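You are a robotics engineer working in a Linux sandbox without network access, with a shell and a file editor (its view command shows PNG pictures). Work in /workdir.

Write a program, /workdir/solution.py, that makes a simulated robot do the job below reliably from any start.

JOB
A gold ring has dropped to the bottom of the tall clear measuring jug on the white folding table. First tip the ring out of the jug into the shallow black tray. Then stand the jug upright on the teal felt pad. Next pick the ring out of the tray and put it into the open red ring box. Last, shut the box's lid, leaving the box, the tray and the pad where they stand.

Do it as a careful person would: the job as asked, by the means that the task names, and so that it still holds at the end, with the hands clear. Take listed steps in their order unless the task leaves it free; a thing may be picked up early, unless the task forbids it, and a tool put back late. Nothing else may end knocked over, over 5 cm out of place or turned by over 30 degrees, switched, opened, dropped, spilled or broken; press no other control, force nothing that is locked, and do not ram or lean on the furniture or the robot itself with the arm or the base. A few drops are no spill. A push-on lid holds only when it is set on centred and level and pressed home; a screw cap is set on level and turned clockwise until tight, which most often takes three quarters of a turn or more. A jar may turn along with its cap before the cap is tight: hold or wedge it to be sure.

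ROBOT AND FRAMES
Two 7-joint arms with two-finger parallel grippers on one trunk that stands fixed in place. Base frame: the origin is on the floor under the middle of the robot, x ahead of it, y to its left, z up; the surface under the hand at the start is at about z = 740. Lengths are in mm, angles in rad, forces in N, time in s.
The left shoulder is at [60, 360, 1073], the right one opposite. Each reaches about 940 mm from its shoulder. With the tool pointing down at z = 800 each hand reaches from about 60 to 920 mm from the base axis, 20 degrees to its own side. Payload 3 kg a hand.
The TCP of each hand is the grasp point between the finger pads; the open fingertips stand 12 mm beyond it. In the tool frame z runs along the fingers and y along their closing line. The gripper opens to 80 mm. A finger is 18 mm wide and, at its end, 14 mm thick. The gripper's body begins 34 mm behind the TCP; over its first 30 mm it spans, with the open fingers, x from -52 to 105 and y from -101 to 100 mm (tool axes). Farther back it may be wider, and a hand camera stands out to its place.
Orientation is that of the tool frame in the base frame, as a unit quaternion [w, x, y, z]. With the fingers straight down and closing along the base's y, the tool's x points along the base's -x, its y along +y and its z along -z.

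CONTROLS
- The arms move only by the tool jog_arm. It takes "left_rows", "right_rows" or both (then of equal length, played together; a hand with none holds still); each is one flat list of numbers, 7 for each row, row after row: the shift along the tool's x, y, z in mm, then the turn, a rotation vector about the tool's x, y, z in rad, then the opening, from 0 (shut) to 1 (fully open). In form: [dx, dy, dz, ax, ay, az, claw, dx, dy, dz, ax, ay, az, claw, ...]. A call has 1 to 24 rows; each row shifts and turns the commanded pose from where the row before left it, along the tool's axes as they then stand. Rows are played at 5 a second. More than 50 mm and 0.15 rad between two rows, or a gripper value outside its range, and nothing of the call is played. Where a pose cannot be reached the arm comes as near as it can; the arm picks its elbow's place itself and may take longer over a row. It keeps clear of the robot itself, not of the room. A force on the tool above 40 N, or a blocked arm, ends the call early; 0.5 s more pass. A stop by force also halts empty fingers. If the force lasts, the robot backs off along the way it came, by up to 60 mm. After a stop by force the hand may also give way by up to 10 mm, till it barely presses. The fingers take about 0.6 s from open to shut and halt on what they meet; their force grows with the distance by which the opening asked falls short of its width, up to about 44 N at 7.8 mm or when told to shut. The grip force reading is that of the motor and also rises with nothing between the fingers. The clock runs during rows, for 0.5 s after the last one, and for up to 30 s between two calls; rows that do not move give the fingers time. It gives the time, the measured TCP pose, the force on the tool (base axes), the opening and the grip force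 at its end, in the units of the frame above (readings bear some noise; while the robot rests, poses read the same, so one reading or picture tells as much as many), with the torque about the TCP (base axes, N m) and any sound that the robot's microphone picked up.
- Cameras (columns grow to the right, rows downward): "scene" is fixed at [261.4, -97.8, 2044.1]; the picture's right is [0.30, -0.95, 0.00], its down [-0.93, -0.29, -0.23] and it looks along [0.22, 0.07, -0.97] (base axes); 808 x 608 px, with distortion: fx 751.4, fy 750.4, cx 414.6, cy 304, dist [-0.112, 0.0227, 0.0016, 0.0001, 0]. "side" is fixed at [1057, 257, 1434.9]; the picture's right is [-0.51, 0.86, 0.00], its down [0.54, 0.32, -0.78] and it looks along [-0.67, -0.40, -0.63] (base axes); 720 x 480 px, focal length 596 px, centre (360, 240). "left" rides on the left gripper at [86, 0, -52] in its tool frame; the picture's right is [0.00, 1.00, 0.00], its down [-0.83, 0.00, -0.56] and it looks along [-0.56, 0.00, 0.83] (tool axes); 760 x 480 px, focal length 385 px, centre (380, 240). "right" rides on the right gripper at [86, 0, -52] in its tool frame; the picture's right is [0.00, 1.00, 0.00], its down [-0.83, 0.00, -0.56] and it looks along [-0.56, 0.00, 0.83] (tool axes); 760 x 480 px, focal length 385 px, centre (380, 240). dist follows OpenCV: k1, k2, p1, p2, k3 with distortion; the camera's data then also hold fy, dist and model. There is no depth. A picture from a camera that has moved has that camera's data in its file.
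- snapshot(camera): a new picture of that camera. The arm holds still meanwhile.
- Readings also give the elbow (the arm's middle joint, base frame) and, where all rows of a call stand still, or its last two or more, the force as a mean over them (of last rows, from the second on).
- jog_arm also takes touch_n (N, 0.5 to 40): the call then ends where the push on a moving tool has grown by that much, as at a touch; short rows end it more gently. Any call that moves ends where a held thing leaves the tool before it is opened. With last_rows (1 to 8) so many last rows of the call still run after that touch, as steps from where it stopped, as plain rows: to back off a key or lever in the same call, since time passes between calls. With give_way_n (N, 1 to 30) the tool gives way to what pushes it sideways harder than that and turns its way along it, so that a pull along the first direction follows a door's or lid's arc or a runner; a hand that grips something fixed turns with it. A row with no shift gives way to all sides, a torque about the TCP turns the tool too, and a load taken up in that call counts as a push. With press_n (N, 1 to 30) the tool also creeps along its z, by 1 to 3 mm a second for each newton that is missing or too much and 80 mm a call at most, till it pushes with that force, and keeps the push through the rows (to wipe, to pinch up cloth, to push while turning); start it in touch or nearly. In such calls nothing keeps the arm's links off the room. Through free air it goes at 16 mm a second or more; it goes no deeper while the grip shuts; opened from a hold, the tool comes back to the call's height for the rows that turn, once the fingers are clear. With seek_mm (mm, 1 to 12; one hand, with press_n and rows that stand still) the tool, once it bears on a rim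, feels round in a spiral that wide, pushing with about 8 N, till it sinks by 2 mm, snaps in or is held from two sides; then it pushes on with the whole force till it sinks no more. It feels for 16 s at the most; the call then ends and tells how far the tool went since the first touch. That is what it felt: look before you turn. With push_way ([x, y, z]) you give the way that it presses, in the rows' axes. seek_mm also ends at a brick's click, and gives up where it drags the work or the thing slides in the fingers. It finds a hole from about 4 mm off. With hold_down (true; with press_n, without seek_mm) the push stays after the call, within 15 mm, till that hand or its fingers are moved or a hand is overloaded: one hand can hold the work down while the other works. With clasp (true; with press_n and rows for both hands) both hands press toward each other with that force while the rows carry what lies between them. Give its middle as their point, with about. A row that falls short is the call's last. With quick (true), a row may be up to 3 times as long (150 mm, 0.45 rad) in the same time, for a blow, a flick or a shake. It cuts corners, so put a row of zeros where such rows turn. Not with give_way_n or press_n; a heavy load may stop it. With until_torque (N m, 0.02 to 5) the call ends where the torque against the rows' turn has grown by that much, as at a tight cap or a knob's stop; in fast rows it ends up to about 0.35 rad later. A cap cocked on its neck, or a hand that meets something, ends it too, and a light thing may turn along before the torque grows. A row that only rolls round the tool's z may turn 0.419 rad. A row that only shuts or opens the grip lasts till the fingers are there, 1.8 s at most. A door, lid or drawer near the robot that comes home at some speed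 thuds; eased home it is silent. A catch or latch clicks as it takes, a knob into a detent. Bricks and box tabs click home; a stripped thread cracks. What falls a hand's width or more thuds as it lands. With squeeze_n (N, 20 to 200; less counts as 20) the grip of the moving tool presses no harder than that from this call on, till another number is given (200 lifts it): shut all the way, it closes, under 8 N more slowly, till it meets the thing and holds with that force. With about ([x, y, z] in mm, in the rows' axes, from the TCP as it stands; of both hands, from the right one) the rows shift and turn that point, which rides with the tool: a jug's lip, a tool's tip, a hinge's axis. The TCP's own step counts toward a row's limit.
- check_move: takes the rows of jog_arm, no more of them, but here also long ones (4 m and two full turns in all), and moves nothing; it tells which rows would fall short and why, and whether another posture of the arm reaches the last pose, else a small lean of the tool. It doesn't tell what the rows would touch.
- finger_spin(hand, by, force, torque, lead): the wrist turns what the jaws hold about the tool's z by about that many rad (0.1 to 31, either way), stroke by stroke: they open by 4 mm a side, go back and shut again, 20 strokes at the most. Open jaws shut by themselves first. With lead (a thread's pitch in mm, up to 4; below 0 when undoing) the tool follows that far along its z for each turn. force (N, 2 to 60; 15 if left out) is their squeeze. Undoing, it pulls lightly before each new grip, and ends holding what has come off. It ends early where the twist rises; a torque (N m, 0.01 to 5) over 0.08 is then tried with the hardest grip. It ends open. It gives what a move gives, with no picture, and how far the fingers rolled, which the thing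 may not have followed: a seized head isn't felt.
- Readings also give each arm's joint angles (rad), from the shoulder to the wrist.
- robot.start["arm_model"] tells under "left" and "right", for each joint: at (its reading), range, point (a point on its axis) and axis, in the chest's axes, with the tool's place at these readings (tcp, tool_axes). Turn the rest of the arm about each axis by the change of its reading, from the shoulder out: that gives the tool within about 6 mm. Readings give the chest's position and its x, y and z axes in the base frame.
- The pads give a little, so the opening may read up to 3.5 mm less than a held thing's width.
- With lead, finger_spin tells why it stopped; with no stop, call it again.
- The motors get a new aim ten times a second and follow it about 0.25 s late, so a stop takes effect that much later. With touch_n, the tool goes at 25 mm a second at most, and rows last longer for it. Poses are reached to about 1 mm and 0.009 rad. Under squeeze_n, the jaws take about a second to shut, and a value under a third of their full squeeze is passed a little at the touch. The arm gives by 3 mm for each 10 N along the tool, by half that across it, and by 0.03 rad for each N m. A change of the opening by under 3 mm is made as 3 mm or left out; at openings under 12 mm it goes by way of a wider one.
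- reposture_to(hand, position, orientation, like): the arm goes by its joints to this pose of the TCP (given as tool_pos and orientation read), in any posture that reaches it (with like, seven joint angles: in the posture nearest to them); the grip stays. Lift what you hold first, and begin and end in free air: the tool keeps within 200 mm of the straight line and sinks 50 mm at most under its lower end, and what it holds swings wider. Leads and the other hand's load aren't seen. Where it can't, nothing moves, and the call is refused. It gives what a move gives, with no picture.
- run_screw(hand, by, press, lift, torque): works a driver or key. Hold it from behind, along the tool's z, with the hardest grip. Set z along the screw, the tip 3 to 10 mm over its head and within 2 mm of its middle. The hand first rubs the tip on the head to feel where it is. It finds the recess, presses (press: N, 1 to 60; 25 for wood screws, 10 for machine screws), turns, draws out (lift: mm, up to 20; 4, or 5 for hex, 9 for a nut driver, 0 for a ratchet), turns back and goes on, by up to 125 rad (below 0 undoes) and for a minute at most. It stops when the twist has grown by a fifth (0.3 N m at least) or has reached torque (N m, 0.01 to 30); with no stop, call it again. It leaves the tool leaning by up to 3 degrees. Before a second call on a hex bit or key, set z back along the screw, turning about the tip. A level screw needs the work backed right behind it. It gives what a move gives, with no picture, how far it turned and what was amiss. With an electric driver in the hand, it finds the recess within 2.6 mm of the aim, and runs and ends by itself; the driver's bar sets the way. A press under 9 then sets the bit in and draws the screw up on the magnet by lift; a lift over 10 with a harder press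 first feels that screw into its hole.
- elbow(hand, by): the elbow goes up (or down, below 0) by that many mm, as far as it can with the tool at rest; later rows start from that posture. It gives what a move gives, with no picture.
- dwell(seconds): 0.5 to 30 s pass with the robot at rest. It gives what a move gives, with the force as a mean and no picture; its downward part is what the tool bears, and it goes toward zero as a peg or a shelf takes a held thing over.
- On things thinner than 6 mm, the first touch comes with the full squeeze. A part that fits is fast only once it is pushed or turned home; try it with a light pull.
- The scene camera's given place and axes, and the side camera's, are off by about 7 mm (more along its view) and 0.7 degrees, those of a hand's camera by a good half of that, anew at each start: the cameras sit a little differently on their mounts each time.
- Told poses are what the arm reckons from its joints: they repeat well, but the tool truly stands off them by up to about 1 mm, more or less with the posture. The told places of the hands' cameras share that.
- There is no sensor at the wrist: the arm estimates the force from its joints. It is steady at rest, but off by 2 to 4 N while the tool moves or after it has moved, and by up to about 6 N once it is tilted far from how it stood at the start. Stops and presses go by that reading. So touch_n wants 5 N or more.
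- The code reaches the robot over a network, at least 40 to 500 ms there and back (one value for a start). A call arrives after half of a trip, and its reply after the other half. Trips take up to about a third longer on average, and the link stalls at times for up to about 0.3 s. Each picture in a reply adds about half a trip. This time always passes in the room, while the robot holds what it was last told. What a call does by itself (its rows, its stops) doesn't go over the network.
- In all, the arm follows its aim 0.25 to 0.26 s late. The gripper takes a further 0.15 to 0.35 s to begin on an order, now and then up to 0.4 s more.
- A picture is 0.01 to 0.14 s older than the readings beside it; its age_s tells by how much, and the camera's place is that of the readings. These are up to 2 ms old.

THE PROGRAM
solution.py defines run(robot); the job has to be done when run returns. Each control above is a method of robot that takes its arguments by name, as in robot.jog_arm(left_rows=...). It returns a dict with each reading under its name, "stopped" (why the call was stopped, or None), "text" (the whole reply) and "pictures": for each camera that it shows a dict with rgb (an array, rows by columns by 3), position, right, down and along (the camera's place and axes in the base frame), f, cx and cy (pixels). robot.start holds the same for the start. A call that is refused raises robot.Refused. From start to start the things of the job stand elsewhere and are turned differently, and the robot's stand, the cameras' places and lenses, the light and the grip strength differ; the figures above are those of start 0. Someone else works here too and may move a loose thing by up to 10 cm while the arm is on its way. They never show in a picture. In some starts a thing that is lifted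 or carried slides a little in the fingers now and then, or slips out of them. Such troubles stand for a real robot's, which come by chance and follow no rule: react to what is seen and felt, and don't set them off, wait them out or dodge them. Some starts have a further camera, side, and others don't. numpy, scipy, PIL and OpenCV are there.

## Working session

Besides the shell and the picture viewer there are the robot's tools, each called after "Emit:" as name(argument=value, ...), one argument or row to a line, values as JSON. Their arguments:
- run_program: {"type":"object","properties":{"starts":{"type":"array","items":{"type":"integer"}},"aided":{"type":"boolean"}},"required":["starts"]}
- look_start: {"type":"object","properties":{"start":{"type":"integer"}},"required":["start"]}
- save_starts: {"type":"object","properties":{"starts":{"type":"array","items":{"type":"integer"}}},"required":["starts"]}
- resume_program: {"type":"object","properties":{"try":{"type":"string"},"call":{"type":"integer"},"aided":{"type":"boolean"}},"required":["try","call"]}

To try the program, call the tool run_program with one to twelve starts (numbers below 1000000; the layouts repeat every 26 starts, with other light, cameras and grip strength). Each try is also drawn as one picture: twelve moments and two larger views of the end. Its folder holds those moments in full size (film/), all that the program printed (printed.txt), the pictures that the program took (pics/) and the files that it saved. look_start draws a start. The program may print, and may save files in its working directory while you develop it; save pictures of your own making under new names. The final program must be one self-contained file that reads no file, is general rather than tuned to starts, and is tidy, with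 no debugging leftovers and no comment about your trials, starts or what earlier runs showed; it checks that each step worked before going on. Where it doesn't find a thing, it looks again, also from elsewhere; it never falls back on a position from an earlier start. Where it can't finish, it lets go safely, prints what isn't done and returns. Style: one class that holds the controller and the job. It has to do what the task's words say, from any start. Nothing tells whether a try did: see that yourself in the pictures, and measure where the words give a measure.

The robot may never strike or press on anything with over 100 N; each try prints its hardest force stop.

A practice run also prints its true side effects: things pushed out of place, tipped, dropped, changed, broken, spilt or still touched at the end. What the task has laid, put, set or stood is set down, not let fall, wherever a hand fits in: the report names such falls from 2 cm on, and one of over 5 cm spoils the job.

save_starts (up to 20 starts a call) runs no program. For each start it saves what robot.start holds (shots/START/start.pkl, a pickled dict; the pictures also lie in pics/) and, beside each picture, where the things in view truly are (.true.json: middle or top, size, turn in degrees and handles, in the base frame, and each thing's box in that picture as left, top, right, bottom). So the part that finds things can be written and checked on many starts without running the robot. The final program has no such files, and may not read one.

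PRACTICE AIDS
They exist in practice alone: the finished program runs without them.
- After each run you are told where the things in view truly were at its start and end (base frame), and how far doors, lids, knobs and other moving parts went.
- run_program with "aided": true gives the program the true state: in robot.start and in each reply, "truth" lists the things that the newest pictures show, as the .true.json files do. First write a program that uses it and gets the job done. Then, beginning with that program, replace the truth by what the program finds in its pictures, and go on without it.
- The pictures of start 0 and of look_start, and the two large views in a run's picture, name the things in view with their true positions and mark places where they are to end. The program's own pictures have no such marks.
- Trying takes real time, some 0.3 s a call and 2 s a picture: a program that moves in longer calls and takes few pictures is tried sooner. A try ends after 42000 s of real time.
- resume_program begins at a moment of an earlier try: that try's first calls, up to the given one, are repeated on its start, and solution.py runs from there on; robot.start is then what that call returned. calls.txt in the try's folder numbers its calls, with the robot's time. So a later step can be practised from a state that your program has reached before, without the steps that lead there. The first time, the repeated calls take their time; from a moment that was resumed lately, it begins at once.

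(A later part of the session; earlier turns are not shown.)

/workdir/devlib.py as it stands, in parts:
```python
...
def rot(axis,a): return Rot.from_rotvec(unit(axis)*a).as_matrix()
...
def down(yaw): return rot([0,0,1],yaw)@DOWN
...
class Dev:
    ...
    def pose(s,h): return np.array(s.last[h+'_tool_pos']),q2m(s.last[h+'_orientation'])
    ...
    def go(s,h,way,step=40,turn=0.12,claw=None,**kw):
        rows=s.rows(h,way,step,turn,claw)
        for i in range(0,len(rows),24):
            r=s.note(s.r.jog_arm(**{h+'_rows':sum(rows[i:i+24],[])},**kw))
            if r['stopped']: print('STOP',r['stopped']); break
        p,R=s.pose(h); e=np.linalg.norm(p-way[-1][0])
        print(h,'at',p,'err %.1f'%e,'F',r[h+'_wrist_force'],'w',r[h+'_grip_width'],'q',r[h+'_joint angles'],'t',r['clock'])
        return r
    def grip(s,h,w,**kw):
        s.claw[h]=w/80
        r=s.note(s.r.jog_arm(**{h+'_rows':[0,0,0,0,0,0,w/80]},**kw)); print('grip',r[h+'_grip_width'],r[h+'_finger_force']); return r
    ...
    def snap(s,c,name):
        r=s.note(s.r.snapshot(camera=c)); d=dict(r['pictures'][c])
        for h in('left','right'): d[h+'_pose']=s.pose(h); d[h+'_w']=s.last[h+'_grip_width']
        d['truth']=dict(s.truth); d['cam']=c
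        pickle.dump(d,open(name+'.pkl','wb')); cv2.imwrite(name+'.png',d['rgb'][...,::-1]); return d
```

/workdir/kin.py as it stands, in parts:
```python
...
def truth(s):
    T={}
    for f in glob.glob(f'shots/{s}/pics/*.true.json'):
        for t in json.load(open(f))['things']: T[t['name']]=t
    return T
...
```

```bash
cd /workdir; cat devlib.py; cat kin.py; cat solution.py
```

```text
import numpy as np, math, json, pickle, cv2
from scipy.spatial.transform import Rotation as Rot
def unit(v): v=np.asarray(v,float); return v/np.linalg.norm(v)
def rot(axis,a): return Rot.from_rotvec(unit(axis)*a).as_matrix()
def q2m(q): return Rot.from_quat([q[1],q[2],q[3],q[0]]).as_matrix()
def m2q(R): x,y,z,w=Rot.from_matrix(R).as_quat(); return [float(w),float(x),float(y),float(z)]
DOWN=np.diag([-1.,1,-1])
def down(yaw): return rot([0,0,1],yaw)@DOWN
CAM_P=np.array([86.,0,-52]); CAM_R=np.array([[0,1,0],[-0.827,0,-0.5622],[-0.5622,0,0.827]]).T
def tool_for_cam(pos,at,downdir):
    z=unit(np.asarray(at,float)-pos); y=unit(np.asarray(downdir,float)-z*(z@np.asarray(downdir,float))); x=np.cross(y,z)
    R=np.c_[x,y,z]@CAM_R.T
    return np.asarray(pos,float)-R@CAM_P,R
class Arm:
    def __init__(s,m,chest):
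        s.q0=np.array(m['at']); s.lim=np.array(m['range']); s.pt=np.array(m['point'])+chest; s.ax=np.array([unit(a) for a in m['axis']])
        s.p0=np.array(m['tcp'])+chest; s.R0=Rot.from_matrix(np.array(m['tool_axes']).T).as_matrix()
        s.K=[np.array([[0,-a[2],a[1]],[a[2],0,-a[0]],[-a[1],a[0],0]]) for a in s.ax]; s.K2=[k@k for k in s.K]
    def fk(s,q):
        R=np.eye(3);t=np.zeros(3);P=[];A=[]
        for i in range(7):
            P.append(R@s.pt[i]+t);A.append(R@s.ax[i]); d=q[i]-s.q0[i]
            r=np.eye(3)+math.sin(d)*s.K[i]+(1-math.cos(d))*s.K2[i]
            t=t+R@(s.pt[i]-r@s.pt[i]);R=R@r
        return R@s.p0+t,R@s.R0,np.array(P),np.array(A)
    def ik(s,p,R,q,n=40,margin=0.05):
        q=np.array(q,float)
        for _ in range(n):
            pp,RR,P,A=s.fk(q); e=np.r_[(p-pp)/300,Rot.from_matrix(R@RR.T).as_rotvec()]
            if np.linalg.norm(e)<1e-3: return q,True
            J=np.vstack([np.cross(A,pp-P).T/300,A.T])
            dq=J.T@np.linalg.solve(J@J.T+1e-3*np.eye(6),e)
            q=np.clip(q+dq*min(1,0.4/np.abs(dq).max()),s.lim[:,0]+margin,s.lim[:,1]-margin)
        return q,False
class Dev:
    def __init__(s,robot):
        s.r=robot; s.last=robot.start; s.n=0
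        s.claw={h:min(1,robot.start[h+'_grip_width']/80) for h in('left','right')}
        s.truth={}; s.note(robot.start)
    def note(s,r):
        s.last={**s.last,**r}
        t=r.get('truth')
        if t:
            if isinstance(t,dict): t=t.get('things',t)
            for x in t: s.truth[x['name']]=x
        return r
    def pose(s,h): return np.array(s.last[h+'_tool_pos']),q2m(s.last[h+'_orientation'])
    def rows(s,h,way,step=40,turn=0.12,claw=None):
        p,R=s.pose(h); out=[]
        if claw is not None: s.claw[h]=claw
        for p1,R1 in way:
            p1=np.asarray(p1,float); R1=R if R1 is None else R1
            rv=Rot.from_matrix(R.T@R1).as_rotvec(); n=max(1,math.ceil(np.linalg.norm(p1-p)/step),math.ceil(np.linalg.norm(rv)/turn))
            d=(p1-p)/n; dR=Rot.from_rotvec(rv/n).as_matrix()
            for i in range(n):
                out.append([*map(float,R.T@d),*map(float,rv/n),float(s.claw[h])]); R=R@dR
            p=p1
        return out
    def go(s,h,way,step=40,turn=0.12,claw=None,**kw):
        rows=s.rows(h,way,step,turn,claw)
        for i in range(0,len(rows),24):
            r=s.note(s.r.jog_arm(**{h+'_rows':sum(rows[i:i+24],[])},**kw))
            if r['stopped']: print('STOP',r['stopped']); break
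        p,R=s.pose(h); e=np.linalg.norm(p-way[-1][0])
        print(h,'at',p,'err %.1f'%e,'F',r[h+'_wrist_force'],'w',r[h+'_grip_width'],'q',r[h+'_joint angles'],'t',r['clock'])
        return r
    def grip(s,h,w,**kw):
        s.claw[h]=w/80
        r=s.note(s.r.jog_arm(**{h+'_rows':[0,0,0,0,0,0,w/80]},**kw)); print('grip',r[h+'_grip_width'],r[h+'_finger_force']); return r
    def rep(s,h,p,R,like=None):
        kw={} if like is None else {'like':[float(x) for x in like]}
        try: r=s.note(s.r.reposture_to(hand=h,position=[float(x) for x in p],orientation=m2q(R),**kw))
        except s.r.Refused as e: print('refused',e); return None
        print('rep',h,r[h+'_tool_pos'],r[h+'_joint angles'],r['clock']); return r
    def snap(s,c,name):
        r=s.note(s.r.snapshot(camera=c)); d=dict(r['pictures'][c])
        for h in('left','right'): d[h+'_pose']=s.pose(h); d[h+'_w']=s.last[h+'_grip_width']
        d['truth']=dict(s.truth); d['cam']=c
        pickle.dump(d,open(name+'.pkl','wb')); cv2.imwrite(name+'.png',d['rgb'][...,::-1]); return d
from devlib import *
import glob,sys
Z=np.array([0,0,1.])
def truth(s):
    T={}
    for f in glob.glob(f'shots/{s}/pics/*.true.json'):
        for t in json.load(open(f))['things']: T[t['name']]=t
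    return T
def grasp(al,flip):
    z=np.array([-np.sin(al),0,-np.cos(al)]); x=np.array([-np.cos(al),0,np.sin(al)])*(-1 if flip else 1)
    return np.array([93,0,105.]),np.c_[x,np.cross(z,x),z]
def best_ik(A,p,R):
    best=None
    for q7 in(-2.6,-0.8,1.0):
      for q3 in (0,):
        q,ok=A.ik(p,R,[0.3,0.4,q3,1.8,0,1.0,q7],80)
        if ok and (best is None or marg(A,q)>marg(A,best)): best=q
    return best
def marg(A,q): return min((q-A.lim[:,0]).min(),(A.lim[:,1]-q).min(),q[3]-0.45)
def follow(A,q,poses):
    m=9;low=9999
    p0,R0,_,_=A.fk(q)
    for p,R in poses:
        rv=Rot.from_matrix(R@R0.T).as_rotvec(); n=int(max(np.linalg.norm(p-p0)/80,np.linalg.norm(rv)/.3))+1
        for t in np.arange(1,n+1)/n:
            q,ok=A.ik(p0+t*(p-p0),Rot.from_rotvec(rv*t).as_matrix()@R0,q,15)
            if not ok: return -1,q,0
            m=min(m,marg(A,q)); low=min(low,A.fk(q)[2][3:6,2].min())
        p0,R0=p,R
    return m,q,low
if __name__=='__main__':
  for s in [1,5,6,10,12,16,23]:
    T=truth(s); d=pickle.load(open(f'shots/{s}/start.pkl','rb'))
    j=np.array(T['measuring jug']['centre'])+[0,15,-60]; tr=np.array(T['parts tray']['centre']); pad=np.array(T['felt sleeve']['centre'])
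    for h in('left','right'):
        A=Arm(d['arm_model'][h],np.array(d['chest position']))
        for al in(45,):
          for flip in(0,1):
            gp,gR=grasp(np.radians(al),flip)
            def tool(o,yaw,th=0,lip=False):
                J=rot(Z,np.radians(yaw))@rot([0,1,0],-np.radians(th))
                if lip: o=o-J@[-70,0,120]
                return o+J@gp,J@gR
            q=best_ik(A,*tool(j,-90))
            if q is None or marg(A,q)<.25: continue
            out=[]
            for dy in range(-150,151,30):
                y=-90+dy; t=tr*[1,1,0]
                m,_,low=follow(A,q,[tool(j+60*Z,-90),tool(j+90*Z,-90,45),tool(t+860*Z,y,60,1),tool(t+780*Z,y,90,1),tool(t+770*Z,y,125,1)])
                out.append(f'{m:5.2f}' if m>0 else '  -  ')
            print(s,h.ljust(5),al,flip,f'g{marg(A,q):.2f}',*out)
import sys; sys.path.insert(0,'/workdir')
from kin import *
import devlib
def run(robot):
    D=Dev(robot); T=D.truth; log=open('log.txt','w')
    def lp(*a): print(*a,file=log,flush=True)
    devlib.print=lp
    prev={}; n0=D.note
    def note(r):
        n0(r); out=[]
        for n in('measuring jug','parts tray','felt sleeve','ring','ring box','ring box lid'):
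            t=T[n]; v=(t['centre'],t.get('yaw',t.get('now')),t.get('tilt'))
            if prev.get(n)!=v: out.append(f"{n.split()[-1]} {v}"); prev[n]=v
        if out or r.get('stopped') or r.get('heard'): lp('   T',r.get('clock'),*out,r.get('stopped'),r.get('heard'))
        return r
    D.note=note
    g=lambda n:np.array(T[n]['centre'])
    h='right'; A=Arm(robot.start['arm_model'][h],np.array(robot.start['chest position']))
    D.go('left',[([420,420,1150],down(0))]); D.snap('scene','s')
    gp,gR=grasp(np.radians(45),1)
    def tool(o,yaw,th=0,lip=False):
        J=rot(Z,np.radians(yaw))@rot([0,1,0],-np.radians(th))
        if lip: o=o-J@[-70,0,120]
        return o+J@gp,J@gR
    def jug():
        y=T['measuring jug']['yaw']; return g('measuring jug')-[0,0,60]-15*np.array([np.cos(np.radians(y)),np.sin(np.radians(y)),0]),y
    j,y=jug(); p,R=tool(j,y)
    D.go(h,[(np.array([min(p[0],560),p[1]-80,1050]),down(np.pi/2))]); 
    for back,up in((120,80),(70,20),(40,0),(0,0)):
        j,y=jug(); p,R=tool(j,y); D.go(h,[(p-back*R[:,2]+up*Z,R)],claw=0.8); D.snap('scene','s')
    D.snap(h,'g0'); D.grip(h,0); D.snap(h,'g1')
    D.go(h,[tool(j+40*Z,y)],step=20); D.go(h,[tool(j+110*Z,y)],step=20); D.snap(h,'g2')
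    t=g('parts tray')*[1,1,0]
    D.go(h,[tool(t+930*Z,y,45,1)],step=30); D.snap('scene','s')
    t=g('parts tray')*[1,1,0]-[0,15,0]
    D.go(h,[tool(t+880*Z,y,60,1),tool(t+782*Z,y,90,1)],step=25); D.snap(h,'p90')
    for th in(100,105,110,115,120,125,130):
        D.go(h,[tool(t+np.interp(th,[90,115],[782,765])*Z,y,th,1)],turn=0.04); D.snap(h,f'p{th}')
        if g('ring')[2]<752: break
    print('out at',th,'ring-lip',g('ring')-t,T['ring']['tilt'])
    D.go(h,[tool(t+800*Z,y,90,1),tool(t+940*Z,y,45,1)],step=30); D.snap('scene','s')
    for up in(120,50):
        pd=g('felt sleeve')+3*Z; D.go(h,[tool(pd+up*Z,y)],step=30); D.snap('scene','s')
    D.snap(h,'g3')
    pd=g('felt sleeve')+3*Z; D.go(h,[tool(pd+12*Z,y)]); D.go(h,[tool(pd-5*Z,y)],step=3,touch_n=5); D.grip(h,60)
    p,R=D.pose(h); D.go(h,[(p-50*R[:,2],R),(p-70*R[:,2]+100*Z,R)])
    r=g('ring'); R=down(np.radians((T['ring']['yaw']+90+90)%180-90)); D.go(h,[(r*[1,1,0]+960*Z,down(1)),(r*[1,1,0]+860*Z,R)],claw=0.5); D.snap(h,'r0')
    r=g('ring'); D.go(h,[(r*[1,1,0]+775*Z,R)]); D.snap(h,'r1'); D.go(h,[(r*[1,1,0]+750*Z,R)],step=3,touch_n=6); p,_=D.pose(h)
    D.go(h,[(p+2*Z,R)]); D.grip(h,0); D.go(h,[(p+130*Z,R)],step=25); D.snap(h,'r2')
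    D.go(h,[(p+130*Z+[0,60,0],R),(p+130*Z,R)],step=25); D.go(h,[(p+3*Z,R)],step=25); D.grip(h,30); D.go(h,[(p+130*Z,R)])
```

```bash
cd /workdir; cat ba.py; cat fing.py; cat mont.py
```

```text
import glob,pickle,sys,cv2,numpy as np
from scipy.optimize import least_squares
from scipy.ndimage import map_coordinates,gaussian_filter
from devlib import *
def rrect(a,b,r,n=4):
    return np.array([[sx*(a-r)+r*np.cos(t),sy*(b-r)+r*np.sin(t)] for k,(sx,sy) in enumerate([(1,1),(-1,1),(-1,-1),(1,-1)]) for t in k*np.pi/2+np.linspace(0,np.pi/2,n)])
def slab(a,b,r,z0,z1,bev0=0,bev1=0):
    L=[]
    for t in (0,np.pi/4,np.pi/2):
        for z,bv,sg in((z0,bev0,1),(z1,bev1,-1)):
            i=bv*(1-np.cos(t)); q=rrect(a-i,b-i,max(r-i,0.1)); L.append(np.c_[q,np.full(len(q),z+sg*bv*(1-np.sin(t)))])
    return np.vstack(L)
def place(P,x): return P@rot([0,0,1],x[2]).T+[x[0],x[1],740]
def lidpts(S,phi=100):
    P=slab(S[0],S[1],S[2],S[3],S[4],S[5],S[6]); s=S[7]-P[:,1];t=P[:,2]; f=np.radians(phi)
    return np.c_[P[:,0],31-s*np.cos(f)+t*np.sin(f),28+s*np.sin(f)+t*np.cos(f)]
def parts(n,S):
    if n=='pad': return [slab(S[0],S[1],S[2],0,S[3],S[4],S[4])]
    if n=='tray': return [slab(S[0],S[1],S[2],0,S[3],S[4],S[5])]
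    if n=='box': return [slab(S[0],S[0],S[1],0,S[2],S[3],S[4]),lidpts(S[5:])]
def cam(v,c,mode):
    if mode=='told': A=np.c_[v['right'],v['down'],v['along']]; A=Rot.from_matrix(A).as_matrix(); p=v['position']; R=A@CAM_R.T
    else: t,R=v[v['cam']+'_pose']; p=t+R@CAM_P
    R=Rot.from_matrix(R).as_matrix()
    return p+R@c[:3],R@Rot.from_rotvec(c[3:]).as_matrix()@Rot.from_matrix(CAM_R).as_matrix()
def proj(P,C,f=385.3):
    q=(P-C[0])@C[1]; return q[:,:2]/q[:,2:]*f+[380-OFF,240-OFF]
OFF=0.5
def feat(v,n):
    a=v['rgb'].astype(np.float32)
    return gaussian_filter({'pad':a[...,1]-a[...,0],'box':a[...,0]-a[...,1],'tray':-a.mean(2)/2}[n],0.7)
def samples(PS,C,F,reach,w):
    U=[proj(P,C) for P in PS]; H=[cv2.convexHull(u.astype(np.float32),returnPoints=False)[:,0] for u in U]; out=[]
    for k,(P,u,h) in enumerate(zip(PS,U,H)):
        if ((P-C[0])@C[1])[:,2].min()<50: continue
        for i,j in zip(h,np.roll(h,-1)):
            d=u[j]-u[i];L=np.linalg.norm(d)
            if L<1.5: continue
            n=np.array([d[1],-d[0]])/L; m=max(1,int(L/5))
            for t in (np.arange(m)+.5)/m:
                q=proj((P[i]*(1-t)+P[j]*t)[None],C)[0]
                if not(12<q[0]<748 and 12<q[1]<468) or (q[1]>335 and abs(abs(q[0]-380)-w*2.3-(q[1]-335)*.7-20)<75+(q[1]-335)*.7): continue
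                if any(kk!=k and cv2.pointPolygonTest(U[kk][H[kk]].astype(np.float32),tuple(map(float,q)),True)>-4 for kk in range(len(PS))): continue
                s=np.arange(-reach,reach+.01,.25); pr=map_coordinates(F,[q[1]+s*n[1],q[0]+s*n[0]],order=1,mode='nearest')
                g=pr[:-4]-pr[4:]; b=g.argmax()
                if g[b]<8 or b<3 or b>len(g)-4: continue
                lo=max(0,b-5);gg=np.maximum(g[lo:b+6]-g[b]*.5,0); e=(gg*s[2:-2][lo:b+6]).sum()/gg.sum()
                out.append((k,i,j,t,*n,*(q+e*n)))
    return np.array(out)
if __name__=='__main__':
    mode=sys.argv[1]; runs=sorted(glob.glob('runs/008_*'))
    S={'pad':[55,75,8,6,1],'tray':[100,60,10,25,4,1],'box':[30,7,28,2,1,30,30,7,3,16,2,4,31]}
    x=[];idx={}
    def add(k,v): idx[k]=slice(len(x),len(x)+len(v)); x.extend(v)
    for n in S: add(n,S[n])
    V=[]; sig=[3]*len(x)
    for r in runs:
        vs=[pickle.load(open(f,'rb')) for f in sorted(glob.glob(r+'/[LR]?.pkl'))]
        for v in vs: v['run']=r
        V+=vs; T=vs[0]['truth']
        for n,m in [('pad','felt sleeve'),('tray','parts tray'),('box','ring box')]: add((r,n),[*T[m]['centre'][:2],np.radians(T[m]['yaw'])]); sig+=[1,1,0.01]
        for h in('left','right'): add((r,h),[0]*6); sig+=[4]*3+[0.007]*3
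    x=np.array(x,float);x0=x.copy();sig=np.array(sig)
    def PS(x,v,n): return [place(P,x[idx[v['run'],n]]) for P in parts(n,x[idx[n]])]
    for reach in (14,7,3,3):
        obs=[]
        for v in V:
            for n in S:
                o=samples(PS(x,v,n),cam(v,x[idx[v['run'],v['cam']]],mode),feat(v,n),reach,v[v['cam']+'_w'])
                if len(o)>10: obs.append((v,n,o))
        def res(x,split=False):
            out=[];cache={}
            for v,n,o in obs:
                if (v['run'],n) not in cache: cache[v['run'],n]=np.array(PS(x,v,n))
                P=cache[v['run'],n]; k,i,j=o[:,:3].astype(int).T; t=o[:,3:4]
                out.append(((proj(P[k,i]*(1-t)+P[k,j]*t,cam(v,x[idx[v['run'],v['cam']]],mode))-o[:,6:])*o[:,4:6]).sum(1))
            return out if split else np.r_[np.concatenate(out),(x-x0)/sig]
        x=least_squares(res,x,loss='soft_l1',f_scale=1,x_scale=sig,max_nfev=6).x
        print(reach,np.median(np.abs(res(x))),np.abs(res(x)).mean())
    np.set_printoptions(precision=2,suppress=True,linewidth=150)
    for k in idx:
        if k in S: print(k,x[idx[k]])
        elif k[1] in S: print(k,(x-x0)[idx[k]]*[1,1,57.3])
        else: print(k,x[idx[k]]*[1,1,1,57.3,57.3,57.3])
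    pickle.dump({k:x[idx[k]] for k in idx},open(f'ba_{mode}.pkl','wb'))
from ba import *
B=pickle.load(open('ba_tool.pkl','rb'))
def fpts(g,w):
    L=[]
    for sg in(1,-1):
        z=np.linspace(-3,8,12); L.append((np.c_[np.full(12,g[0])+g[4]*z,sg*(w/2+g[1]+g[5]*z),z],sg))
        x=np.linspace(7,-7,12); L.append((np.c_[x,np.full(12,sg*(w/2+g[2])),np.full(12,g[3])],sg))
    return L
V=[]
for r in sorted(glob.glob('runs/008_*')):
    for f in sorted(glob.glob(r+'/[LR]?.pkl')):
        v=pickle.load(open(f,'rb')); c=B[r,v['cam']]; v['C']=(CAM_P+c[:3],Rot.from_rotvec(c[3:]).as_matrix()@CAM_R); v['w']=v[v['cam']+'_w']; v['f']=f
        v['F']=gaussian_filter(v['rgb'].astype(np.float32).mean(2),0.7)
        if v['w']>70: V.append(v)
g=np.array([8.8,9.3,8,-5.5,0,0])
for reach in(10,5,3):
    obs=[]
    for v in V:
        for k,(P,sg) in enumerate(fpts(g,v['w'])):
            if v['w']<10 and k%2: continue
            u=proj(P,v['C']); d=unit(u[-1]-u[0]); n=np.array([d[1],-d[0]]); n*=np.sign(n[0])*sg
            s=np.arange(-reach,reach+.01,.25); pr=map_coordinates(v['F'],[u[:,1:]+s*n[1],u[:,:1]+s*n[0]],order=1,mode='nearest')
            gr=pr[:,4:]-pr[:,:-4]; gr=np.maximum(gr-gr.max(1,keepdims=True)*.6,0); e=(gr*s[2:-2]).sum(1)/gr.sum(1)
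            obs.append((v,k,n,u+e[:,None]*n))
    res=lambda g:np.concatenate([[100*(g[0]-8.8),1e3*g[4],1e3*g[5]]]+[(proj(fpts(g,v['w'])[k][0],v['C'])-q)@n for v,k,n,q in obs])
    g=least_squares(res,g,loss='soft_l1').x; print(g.round(3),np.abs(res(g)).mean())
for v,k,n,q in obs:
    if v['f'][-5] in '0': print(v['f'],k,round(((proj(fpts(g,v['w'])[k][0],v['C'])-q)@n).mean(),2),end='; ')
print()
for r in sorted(glob.glob('runs/008_*')):
    for h in('left','right'):
        O=[o for o in obs if o[0]['f'].startswith(r) and o[0]['cam']==h][:4]
        mk=lambda c:(CAM_P+c[:3],Rot.from_rotvec(c[3:]).as_matrix()@CAM_R)
        c=least_squares(lambda c:np.concatenate([c/([3]*3+[0.004]*3)]+[(proj(fpts(g,v['w'])[k][0],mk(c))-q)@n/2 for v,k,n,q in O]),np.zeros(6),x_scale=[1]*3+[.003]*3).x
        out=[]
        for zz in(20,60,120,250):
            P=np.array([[0,0,zz]]); u=proj(P,mk(B[r,h]))[0]; C=mk(c); d=C[1]@np.r_[(u-[379.5,239.5])/385.3,1]
            out.append((C[0]+d*(zz-C[0][2])/d[2])[:2].round(1))
        print(r,h,(c*[1,1,1,57.3,57.3,57.3]).round(2),*out)
import cv2,numpy as np,sys
def mont(files,out,cols,sc=1.0):
    ims=[]
    for f in files:
        im=cv2.imread(f) if isinstance(f,str) else f
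        im=cv2.resize(im,None,fx=sc,fy=sc,interpolation=cv2.INTER_AREA if sc<1 else cv2.INTER_CUBIC)
        if isinstance(f,str): cv2.putText(im,f[-34:],(3,14),0,0.45,(0,255,255),1)
        ims.append(im)
    h=max(i.shape[0] for i in ims);w=max(i.shape[1] for i in ims)
    R=(len(ims)+cols-1)//cols
    M=np.zeros((R*h,cols*w,3),np.uint8)
    for k,i in enumerate(ims): M[k//cols*h:k//cols*h+i.shape[0],k%cols*w:k%cols*w+i.shape[1]]=i
    cv2.imwrite(out,M)
if __name__=='__main__':
    mont(sys.argv[4:],sys.argv[1],int(sys.argv[2]),float(sys.argv[3]))
```

```bash
cd /workdir; ls runs/008_start0 runs/009_start0; python3 mont.py v/a.png 2 1 runs/008_start0/L0.png runs/008_start0/R0.png runs/008_start4/L0.png runs/008_start4/R0.png runs/008_start8/L0.png runs/008_start8/R0.png; for s in 2 13 17 18 9; do echo == $s; tail -14 runs/009_start$s/log.txt | cut -c1-170; done
```

```text
runs/008_start0:
L0.pkl
L0.png
L1.pkl
L1.png
L2.pkl
L2.png
L3.pkl
L3.png
L4.pkl
L4.png
L5.pkl
L5.png
L6.pkl
L6.png
L7.pkl
L7.png
R0.pkl
R0.png
R1.pkl
R1.png
R2.pkl
R2.png
R3.pkl
R3.png
R4.pkl
R4.png
R5.pkl
R5.png
R6.pkl
R6.png
R7.pkl
R7.png
R8.pkl
R8.png
S0.pkl
S0.png
calls.txt
film
film.png
pics
printed.txt
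solution.py

runs/009_start0:
calls.txt
film
film.png
g0.pkl
g0.png
g1.pkl
g1.png
g2.pkl
g2.png
g3.pkl
g3.png
log.txt
p100.pkl
p100.png
p105.pkl
p105.png
p90.pkl
p90.png
pics
printed.txt
r0.pkl
r0.png
r1.pkl
r1.png
r2.pkl
r2.png
s.pkl
s.png
solution.py
== 2
STOP stopped in row 9 (right hand): the force on the tool changed by as much as was asked; the commanded pose now lies on the row's line, as far along as the tool got
right at [ 459.1 -182.2  755.9] err 5.9 F [0.5, 0.7, -0.5] w 40.0 q [0.14, 0.435, 0.194, 2.539, -0.424, 0.19, 0.815] t 46.0
right at [ 459.2 -182.   758.2] err 0.4 F [1.6, -0.1, -1.5] w 40.0 q [0.154, 0.426, 0.185, 2.541, -0.426, 0.199, 0.831] t 46.8
   T 47.9 ring ([459.0, -183.0, 748.0], 85.0, 0) None None
grip 22.3 21.7
   T 49.7 ring ([458.0, -184.0, 875.0], 85.0, 1) None None
right at [ 458.6 -183.4  886.1] err 1.3 F [0.6, 1.6, -1.0] w 22.3 q [-0.033, 0.017, 0.447, 2.615, -0.007, 0.508, 0.511] t 49.7
   T 51.5 ring ([459.0, -183.0, 875.0], 86.0, 0) None None
right at [ 459.7 -181.9  885.8] err 0.7 F [1.0, 0.8, -1.5] w 22.3 q [-0.024, 0.023, 0.442, 2.611, -0.024, 0.508, 0.52] t 51.5
   T 53.3 ring ([458.0, -182.0, 749.0], 85.0, 0) None None
right at [ 458.7 -181.9  759.4] err 0.7 F [0.9, 0.7, -1.3] w 22.3 q [0.143, 0.424, 0.194, 2.543, -0.421, 0.201, 0.822] t 53.3
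   T 54.4 ring ([458.0, -182.0, 748.0], 85.0, 0) None None
grip 30.6 0.2
right at [ 459.3 -182.8  885.8] err 0.6 F [1.0, 0.4, -1.8] w 30.6 q [-0.042, 0.023, 0.456, 2.609, -0.019, 0.513, 0.522] t 55.8
== 13
STOP stopped in row 9 (right hand): the force on the tool changed by as much as was asked; the commanded pose now lies on the row's line, as far along as the tool got
right at [ 539.6 -276.8  756.2] err 6.2 F [-0.8, -0.9, 0.4] w 39.8 q [0.077, 0.49, 0.073, 2.393, -0.131, 0.262, -0.827] t 60.6
right at [ 538.8 -276.9  757.4] err 1.1 F [-0.7, -0.1, 0.7] w 39.8 q [0.073, 0.485, 0.075, 2.398, -0.133, 0.262, -0.834] t 61.7
   T 63.3 ring ([539.0, -277.0, 748.0], 152.0, 0) None None
grip 22.5 27.4
   T 65.4 ring ([540.0, -277.0, 877.0], 152.0, 0) None None
right at [ 539.4 -276.5  886.8] err 0.7 F [0.1, -1.3, -1.3] w 22.5 q [0.016, 0.138, 0.154, 2.443, -0.038, 0.564, -0.904] t 65.4
   T 68.1 ring ([540.0, -277.0, 877.0], 151.0, 0) None None
right at [ 539.5 -276.5  886.6] err 0.5 F [-0.2, -1.5, 0.0] w 22.5 q [0.014, 0.138, 0.154, 2.443, -0.038, 0.562, -0.895] t 68.1
   T 70.2 ring ([541.0, -277.0, 749.0], 152.0, 0) None None
right at [ 540.5 -276.8  759.3] err 0.9 F [-1.8, -1.8, 0.7] w 22.5 q [0.068, 0.483, 0.079, 2.396, -0.155, 0.262, -0.815] t 70.2
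   T 72.1 ring ([540.0, -278.0, 748.0], 151.0, 0) None None
grip 29.5 0.1
right at [ 540.1 -277.4  886.4] err 0.8 F [-0.5, -1.8, -0.6] w 29.5 q [0.0, 0.138, 0.168, 2.445, -0.045, 0.559, -0.895] t 73.8
== 17
   T 70.8 stopped in row 9 (right hand): the force on the tool changed by as much as was asked; the commanded pose now lies on the row's line, as far along as the tool go
STOP stopped in row 9 (right hand): the force on the tool changed by as much as was asked; the commanded pose now lies on the row's line, as far along as the tool got
right at [ 550.5 -270.2  756.2] err 6.2 F [0.5, -2.0, -0.4] w 39.7 q [0.236, 0.506, -0.042, 2.356, 0.089, 0.279, 1.349] t 70.8
right at [ 551.  -269.9  758.6] err 0.7 F [0.1, 0.5, -1.0] w 39.7 q [0.257, 0.501, -0.061, 2.356, 0.075, 0.286, 1.367] t 72.0
grip 22.3 31.4
   T 75.8 ring ([550.0, -270.0, 875.0], -161.0, 0) None None
right at [ 550.  -270.3  885.8] err 0.6 F [-0.2, 0.4, -2.5] w 22.3 q [0.29, 0.166, -0.106, 2.405, 0.03, 0.576, 1.401] t 75.8
   T 78.7 ring ([551.0, -269.0, 876.0], -160.0, 0) None None
right at [ 551.1 -269.6  886.4] err 0.9 F [-0.7, -0.3, -0.6] w 22.3 q [0.286, 0.168, -0.103, 2.4, 0.031, 0.576, 1.393] t 78.7
   T 80.8 ring ([551.0, -270.0, 749.0], -161.0, 0) None None
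right at [ 551.4 -270.1  759.3] err 0.9 F [0.4, -0.8, -2.1] w 22.3 q [0.251, 0.499, -0.056, 2.358, 0.112, 0.283, 1.339] t 80.8
   T 82.5 ring ([551.0, -270.0, 748.0], -161.0, 0) None None
grip 30.2 0.1
right at [ 549.8 -270.8  885.5] err 1.2 F [1.2, 0.4, -1.6] w 30.2 q [0.304, 0.164, -0.12, 2.407, 0.035, 0.571, 1.398] t 84.3
== 18
   T 48.3 stopped in row 9 (right hand): the force on the tool changed by as much as was asked; the commanded pose now lies on the row's line, as far along as the tool go
STOP stopped in row 9 (right hand): the force on the tool changed by as much as was asked; the commanded pose now lies on the row's line, as far along as the tool got
right at [580.1 -68.8 755.5] err 5.5 F [1.8, 1.4, 1.0] w 39.9 q [0.567, 0.675, -0.052, 2.0, 0.073, 0.468, 1.004] t 48.3
right at [579.3 -69.3 757.4] err 0.9 F [1.0, 0.8, 0.3] w 39.9 q [0.576, 0.668, -0.061, 2.007, 0.066, 0.464, 1.012] t 49.1
grip 22.5 38.2
   T 52.2 ring ([581.0, -69.0, 875.0], 59.0, 174) None None
right at [580.6 -69.5 884.9] err 1.0 F [1.2, 0.9, -1.5] w 22.5 q [0.585, 0.396, -0.077, 2.047, 0.047, 0.698, 1.021] t 52.2
   T 54.2 ring ([580.0, -67.0, 875.0], 59.0, 174) None None
right at [580.3 -67.6 885.2] err 1.3 F [1.7, 2.2, 1.2] w 22.5 q [0.581, 0.398, -0.072, 2.042, 0.045, 0.707, 1.023] t 54.2
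   T 56.0 ring ([581.0, -69.0, 749.0], 60.0, 175) None None
right at [580.4 -69.2 759.3] err 0.9 F [2.6, 0.9, -1.3] w 22.5 q [0.569, 0.667, -0.054, 2.007, 0.063, 0.466, 1.002] t 56.0
   T 57.2 ring ([582.0, -70.0, 747.0], 59.0, 175) None None
grip 30.4 0.1
right at [579.7 -69.1 886.1] err 0.8 F [0.0, 0.6, -1.2] w 30.4 q [0.583, 0.393, -0.075, 2.049, 0.04, 0.7, 1.021] t 58.6
== 9
right at [ 495.2  -93.  1008.4] err 0.4 F [-0.4, -0.3, 1.8] w 59.8 q [0.243, -0.087, 0.15, 2.44, 1.134, 0.817, -2.016] t 36.8
right at [ 496.2 -218.4  859.6] err 0.7 F [0.6, 1.5, -1.0] w 39.8 q [0.044, 0.148, 0.258, 2.539, -0.079, 0.463, -1.049] t 39.7
   T 41.1 ring ([496.0, -218.0, 748.0], 171.0, 0) None None
right at [ 496.4 -218.8  776.9] err 2.0 F [-1.0, -0.8, 8.6] w 39.9 q [0.105, 0.393, 0.164, 2.498, -0.227, 0.269, -0.93] t 41.1
   T 42.2 stopped in row 2 (right hand): the force on the tool changed by as much as was asked; the commanded pose now lies on the row's line, as far along as the tool go
STOP stopped in row 2 (right hand): the force on the tool changed by as much as was asked; the commanded pose now lies on the row's line, as far along as the tool got
right at [ 496.7 -218.7  777.1] err 27.1 F [-1.3, 0.8, 4.4] w 39.8 q [0.106, 0.391, 0.164, 2.498, -0.229, 0.267, -0.929] t 42.2
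right at [ 496.2 -218.6  778.5] err 0.8 F [-0.6, -0.4, 0.9] w 39.8 q [0.112, 0.387, 0.159, 2.505, -0.237, 0.257, -0.929] t 43.0
grip 0.0 33.9
right at [ 496.3 -218.5  906.9] err 0.5 F [-0.8, 0.8, 0.2] w 0.0 q [0.019, 0.019, 0.293, 2.532, -0.005, 0.588, -1.1] t 46.0
right at [ 496.8 -219.   907. ] err 0.3 F [-1.2, -0.6, -0.2] w 0.0 q [0.023, 0.023, 0.29, 2.531, -0.016, 0.592, -1.091] t 47.9
right at [ 496.8 -218.7  780.1] err 0.1 F [-1.2, 1.9, -0.9] w 0.0 q [0.096, 0.384, 0.173, 2.498, -0.257, 0.276, -0.913] t 49.6
grip 30.0 0.0
right at [ 496.3 -219.8  907.1] err 1.2 F [-0.1, 0.5, 0.5] w 30.0 q [-0.012, 0.019, 0.321, 2.534, -0.002, 0.59, -1.103] t 52.2
```

View /workdir/v/a.png

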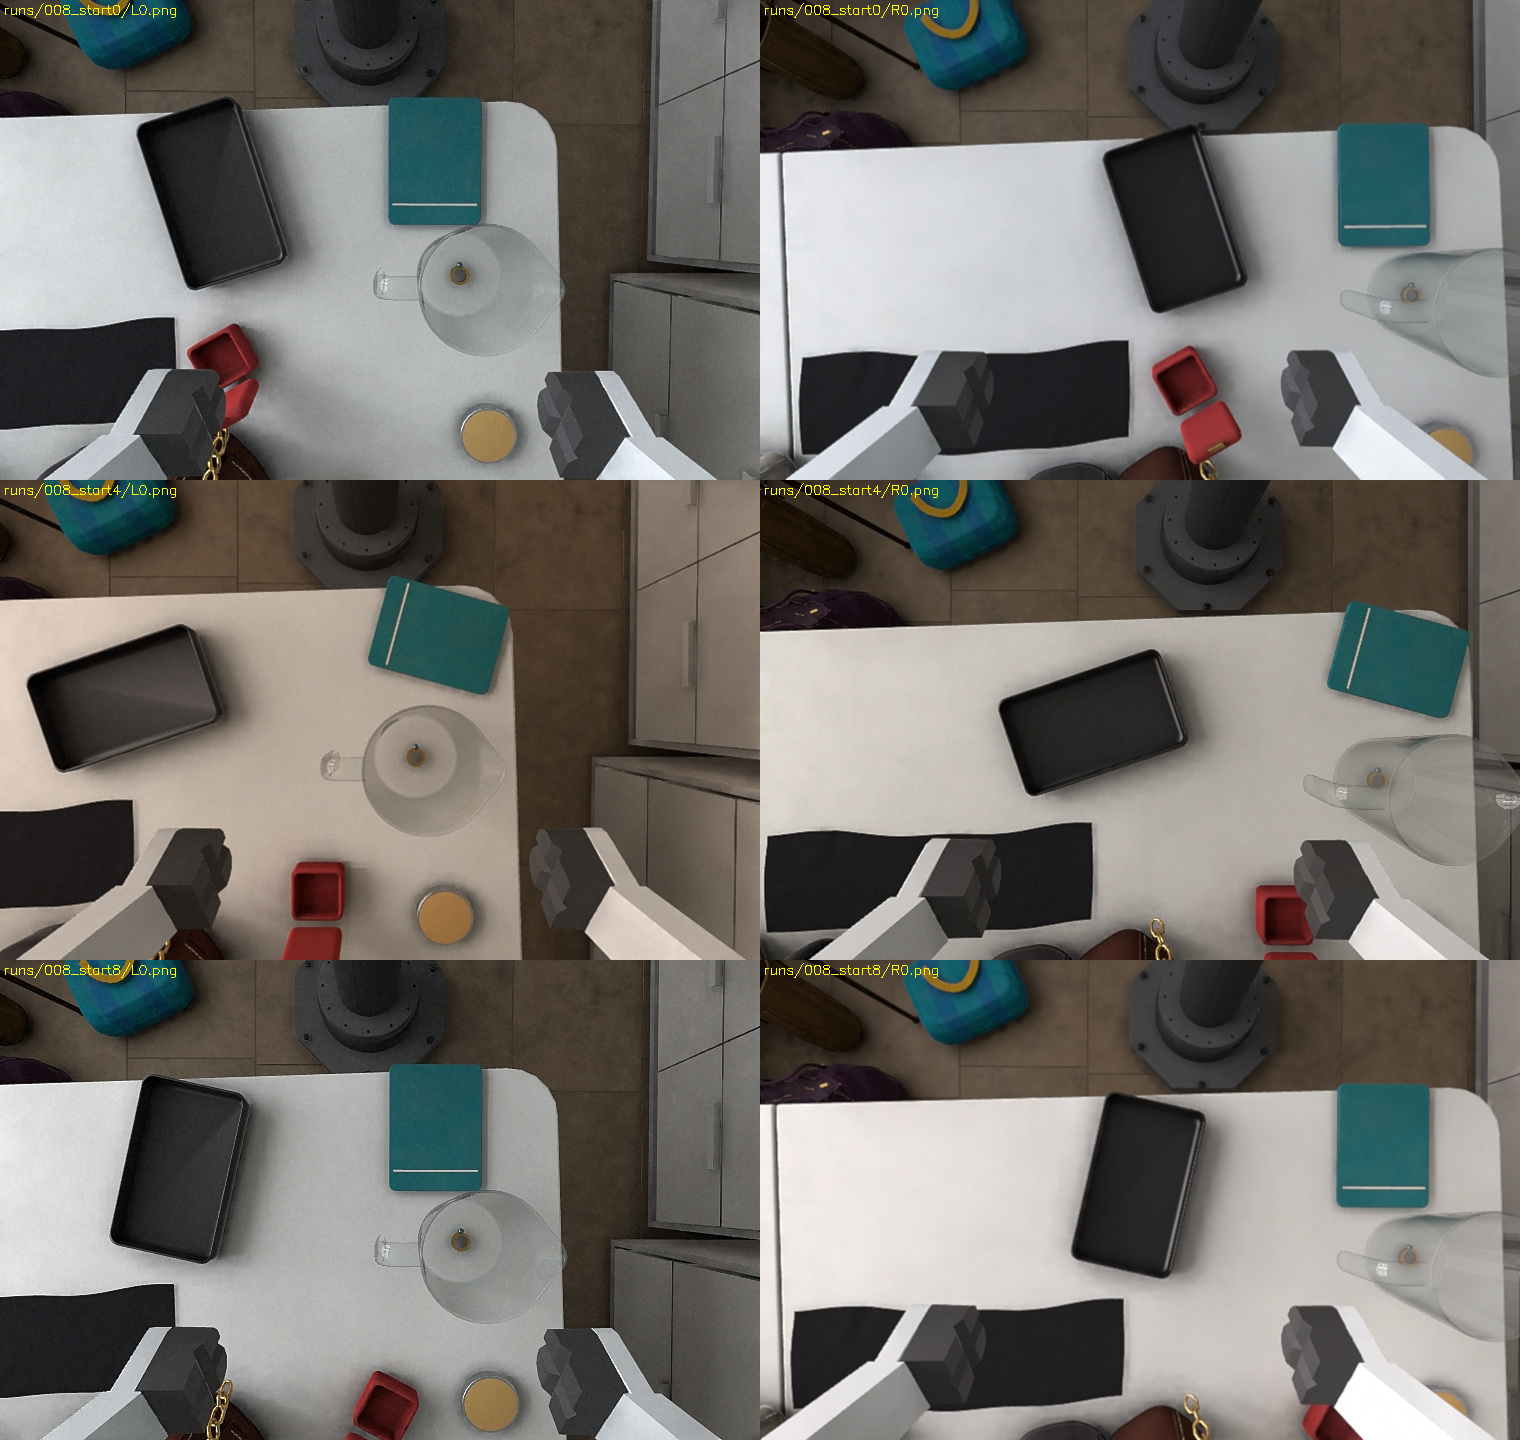

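View /workdir/start0/pics/000_side.png

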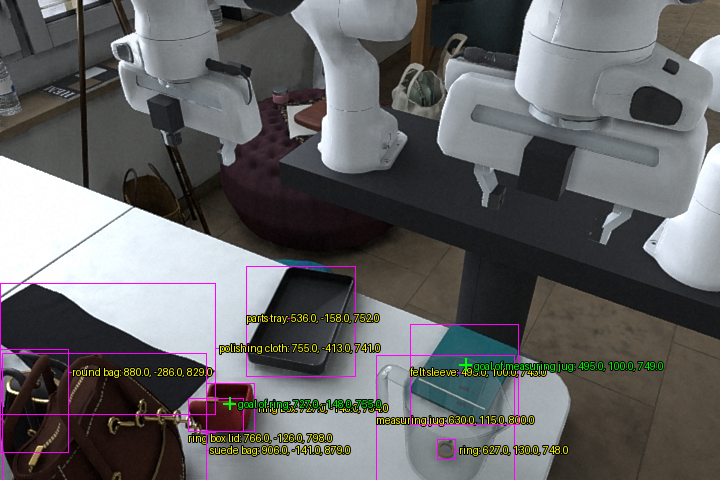

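```bash
cd /workdir; python3 mont.py v/a.png 3 0.66 runs/009_start0/g0.png runs/009_start2/g2.png runs/009_start13/p90.png runs/009_start0/r0.png runs/009_start2/r0.png runs/009_start18/r0.png runs/009_start9/r1.png runs/009_start17/r1.png runs/009_start13/r2.png; python3 - <<'E'
from kin import *
for s in range(26):
    T=truth(s); f=lambda n:(T[n]['centre'][0],T[n]['centre'][1],T[n].get('yaw')) if n in T else None
    print(s,*[tuple(int(a) for a in f(n)) for n in('measuring jug','felt sleeve','parts tray','ring box')])
E
```

```text
0 (630, 115, -90) (495, 100, -90) (536, -158, -162) (727, -148, -61)
1 (680, 115, -90) (545, 100, -90) (583, -333, -43) (762, -54, 156)
2 (630, 115, -90) (495, 100, -90) (500, -227, 98) (711, -111, 15)
3 (580, 165, -90) (445, 150, -90) (544, -183, 83) (624, 16, -73)
4 (630, 65, -90) (484, 107, 165) (561, -260, 109) (787, -35, -90)
5 (580, 65, -90) (445, 50, -90) (466, -252, 72) (664, -216, -73)
6 (630, 165, -90) (495, 150, -90) (624, -36, 172) (811, 109, -169)
7 (630, 115, -90) (480, 78, 170) (566, -161, 86) (714, -64, -134)
8 (630, 115, -90) (495, 100, -90) (546, -197, 168) (823, 42, -118)
9 (630, 65, -90) (495, 50, -90) (511, -247, -118) (692, -114, 67)
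10 (630, 115, -90) (495, 100, -90) (529, -109, 175) (760, 30, 96)
11 (680, 115, -90) (545, 57, -4) (590, -212, 129) (773, -160, 75)
12 (580, 115, -90) (432, 136, -16) (454, -215, 81) (699, 21, -166)
13 (630, 65, -90) (495, 50, -90) (551, -292, 81) (802, 23, -69)
14 (630, 115, -90) (495, 100, -90) (559, -199, 145) (815, 30, 6)
15 (630, 165, -90) (495, 150, -90) (510, -150, -114) (790, 104, 166)
16 (430, 115, -90) (286, 127, 12) (314, -87, 160) (703, 79, 88)
17 (630, 65, -90) (495, 50, -90) (556, -303, -89) (716, -160, 3)
18 (630, 165, -90) (495, 150, -90) (531, -112, 22) (699, -43, -94)
19 (580, 165, -90) (445, 150, -90) (531, -278, 84) (510, -35, 146)
20 (680, 115, -90) (545, 100, -90) (580, -311, 88) (814, 55, 135)
21 (630, 165, -90) (495, 150, -90) (544, -55, 138) (803, 108, -21)
22 (580, 165, -90) (445, 150, -90) (506, -93, 125) (673, 10, -142)
23 (680, 115, -90) (545, 100, -90) (599, -164, 53) (819, 74, -51)
24 (630, 115, -90) (495, 100, -90) (544, -111, -60) (712, -95, 178)
25 (630, 165, -90) (498, 176, -180) (533, -59, 122) (701, -122, -73)
```

View /workdir/v/a.png

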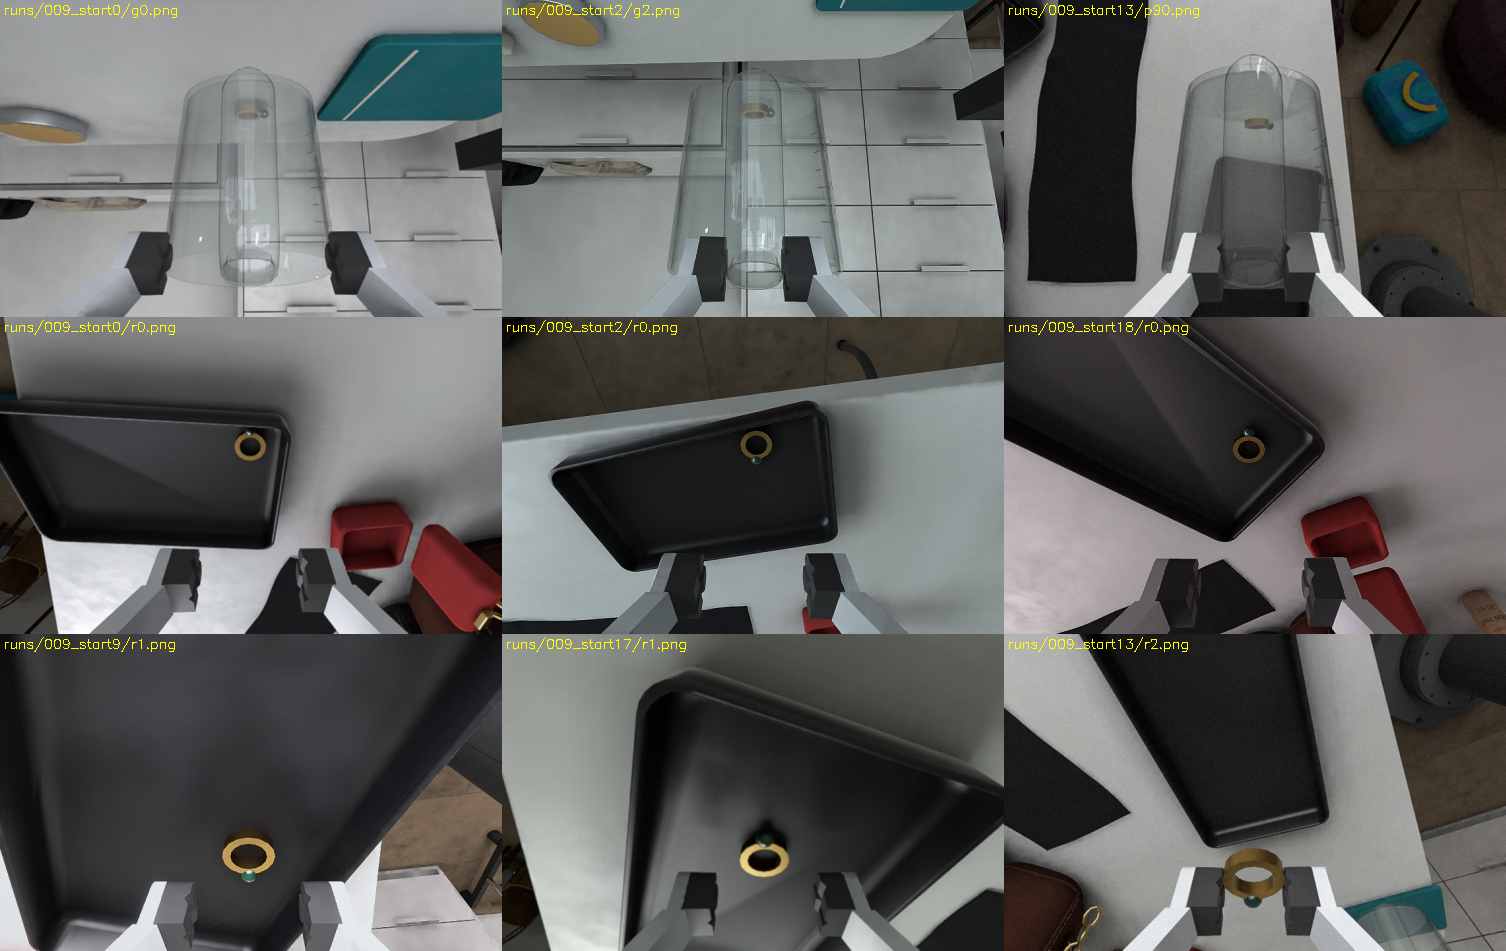

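```bash
cd /workdir; tail -14 runs/009_start13/calls.txt | cut -c1-150
cat > solution.py <<'E'
import sys; sys.path.insert(0,'/workdir')
from kin import *
import devlib
def run(robot):
    D=Dev(robot); T=D.truth; log=open('log.txt','w')
    def lp(*a): print(*a,file=log,flush=True)
    devlib.print=lp
    prev={}; n0=D.note
    def note(r):
        n0(r); out=[]
        for n in('parts tray','ring','ring box','ring box lid'):
            if n not in T: continue
            t=T[n]; v=(t['centre'],t.get('yaw',t.get('now')),t.get('tilt'))
            if prev.get(n)!=v: out.append(f"{n.split()[-1]} {v}"); prev[n]=v
        if out or r.get('stopped') or r.get('heard'): lp('   T',r.get('clock'),*out,(r.get('stopped') or '')[:60],r.get('heard'))
        return r
    D.note=note
    g=lambda n:np.array(T[n]['centre'])
    h='right'
    r=robot.check_move(right_rows=[0,0,-100,0,0,0,1, 0,0,0,0,0,3,1, 0,0,0,0,0,3,1, -900,0,0,0,0,0,1]); lp({k:v for k,v in r.items() if k!='truth'})
    r=robot.check_move(right_rows=[0,0,-100,0,0,0,1]); lp({k:v for k,v in r.items() if k!='truth'})
    D.snap('scene','s'); D.snap(h,'a0')
    r=g('ring'); R=D.pose(h)[1]; xy=r*[1,1,0]
    D.go(h,[(xy+790*Z,R)]); D.grip(h,0); D.go(h,[(xy+770*Z,R)]); D.go(h,[(xy+755*Z,R)],step=3,touch_n=5); p,_=D.pose(h)
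    D.go(h,[(p-0.7*Z,R),(p-0.7*Z+[0,25,0],R)],step=5); D.go(h,[(p+[0,25,25],R)]); D.grip(h,34); D.snap(h,'a1')
    r=g('ring'); xy=r*[1,1,0]
    D.go(h,[(xy+785*Z,R)]); D.go(h,[(xy+759.5*Z,R)],step=10); D.grip(h,0); D.go(h,[(xy+880*Z,R)],step=20); D.snap(h,'a2')
    b=g('ring box')*[1,1,0]; y=np.radians(T['ring box']['yaw']); u=np.array([-np.sin(y),np.cos(y),0])
    R=down(np.arctan2(u[1],u[0]))
    D.go(h,[(b+900*Z-40*u,R)],step=30); D.snap(h,'a3'); D.snap('scene','s')
    b=g('ring box')*[1,1,0]
    R=rot(np.cross(u,Z),np.radians(8))@R
    D.go(h,[(b+830*Z-10*u,R),(b+790*Z,R)],step=15); D.snap(h,'a4')
    for z in(782,778,774,770,766):
        r=D.go(h,[(b+z*Z,R)],step=3,touch_n=5)
        if r['stopped']: break
    D.snap(h,'a5'); D.grip(h,27); D.snap(h,'a6'); D.go(h,[(b+860*Z-20*u,R)],step=15); D.snap(h,'a7')
E
```

```text
36 52.0 s jog_arm
37 55.1 s jog_arm
38 55.5 s snapshot
39 57.2 s jog_arm
40 57.6 s snapshot
41 60.6 s jog_arm
42 61.7 s jog_arm
43 63.3 s jog_arm
44 65.4 s jog_arm
45 65.8 s snapshot
46 68.1 s jog_arm
47 70.2 s jog_arm
48 72.1 s jog_arm
49 73.8 s jog_arm
```

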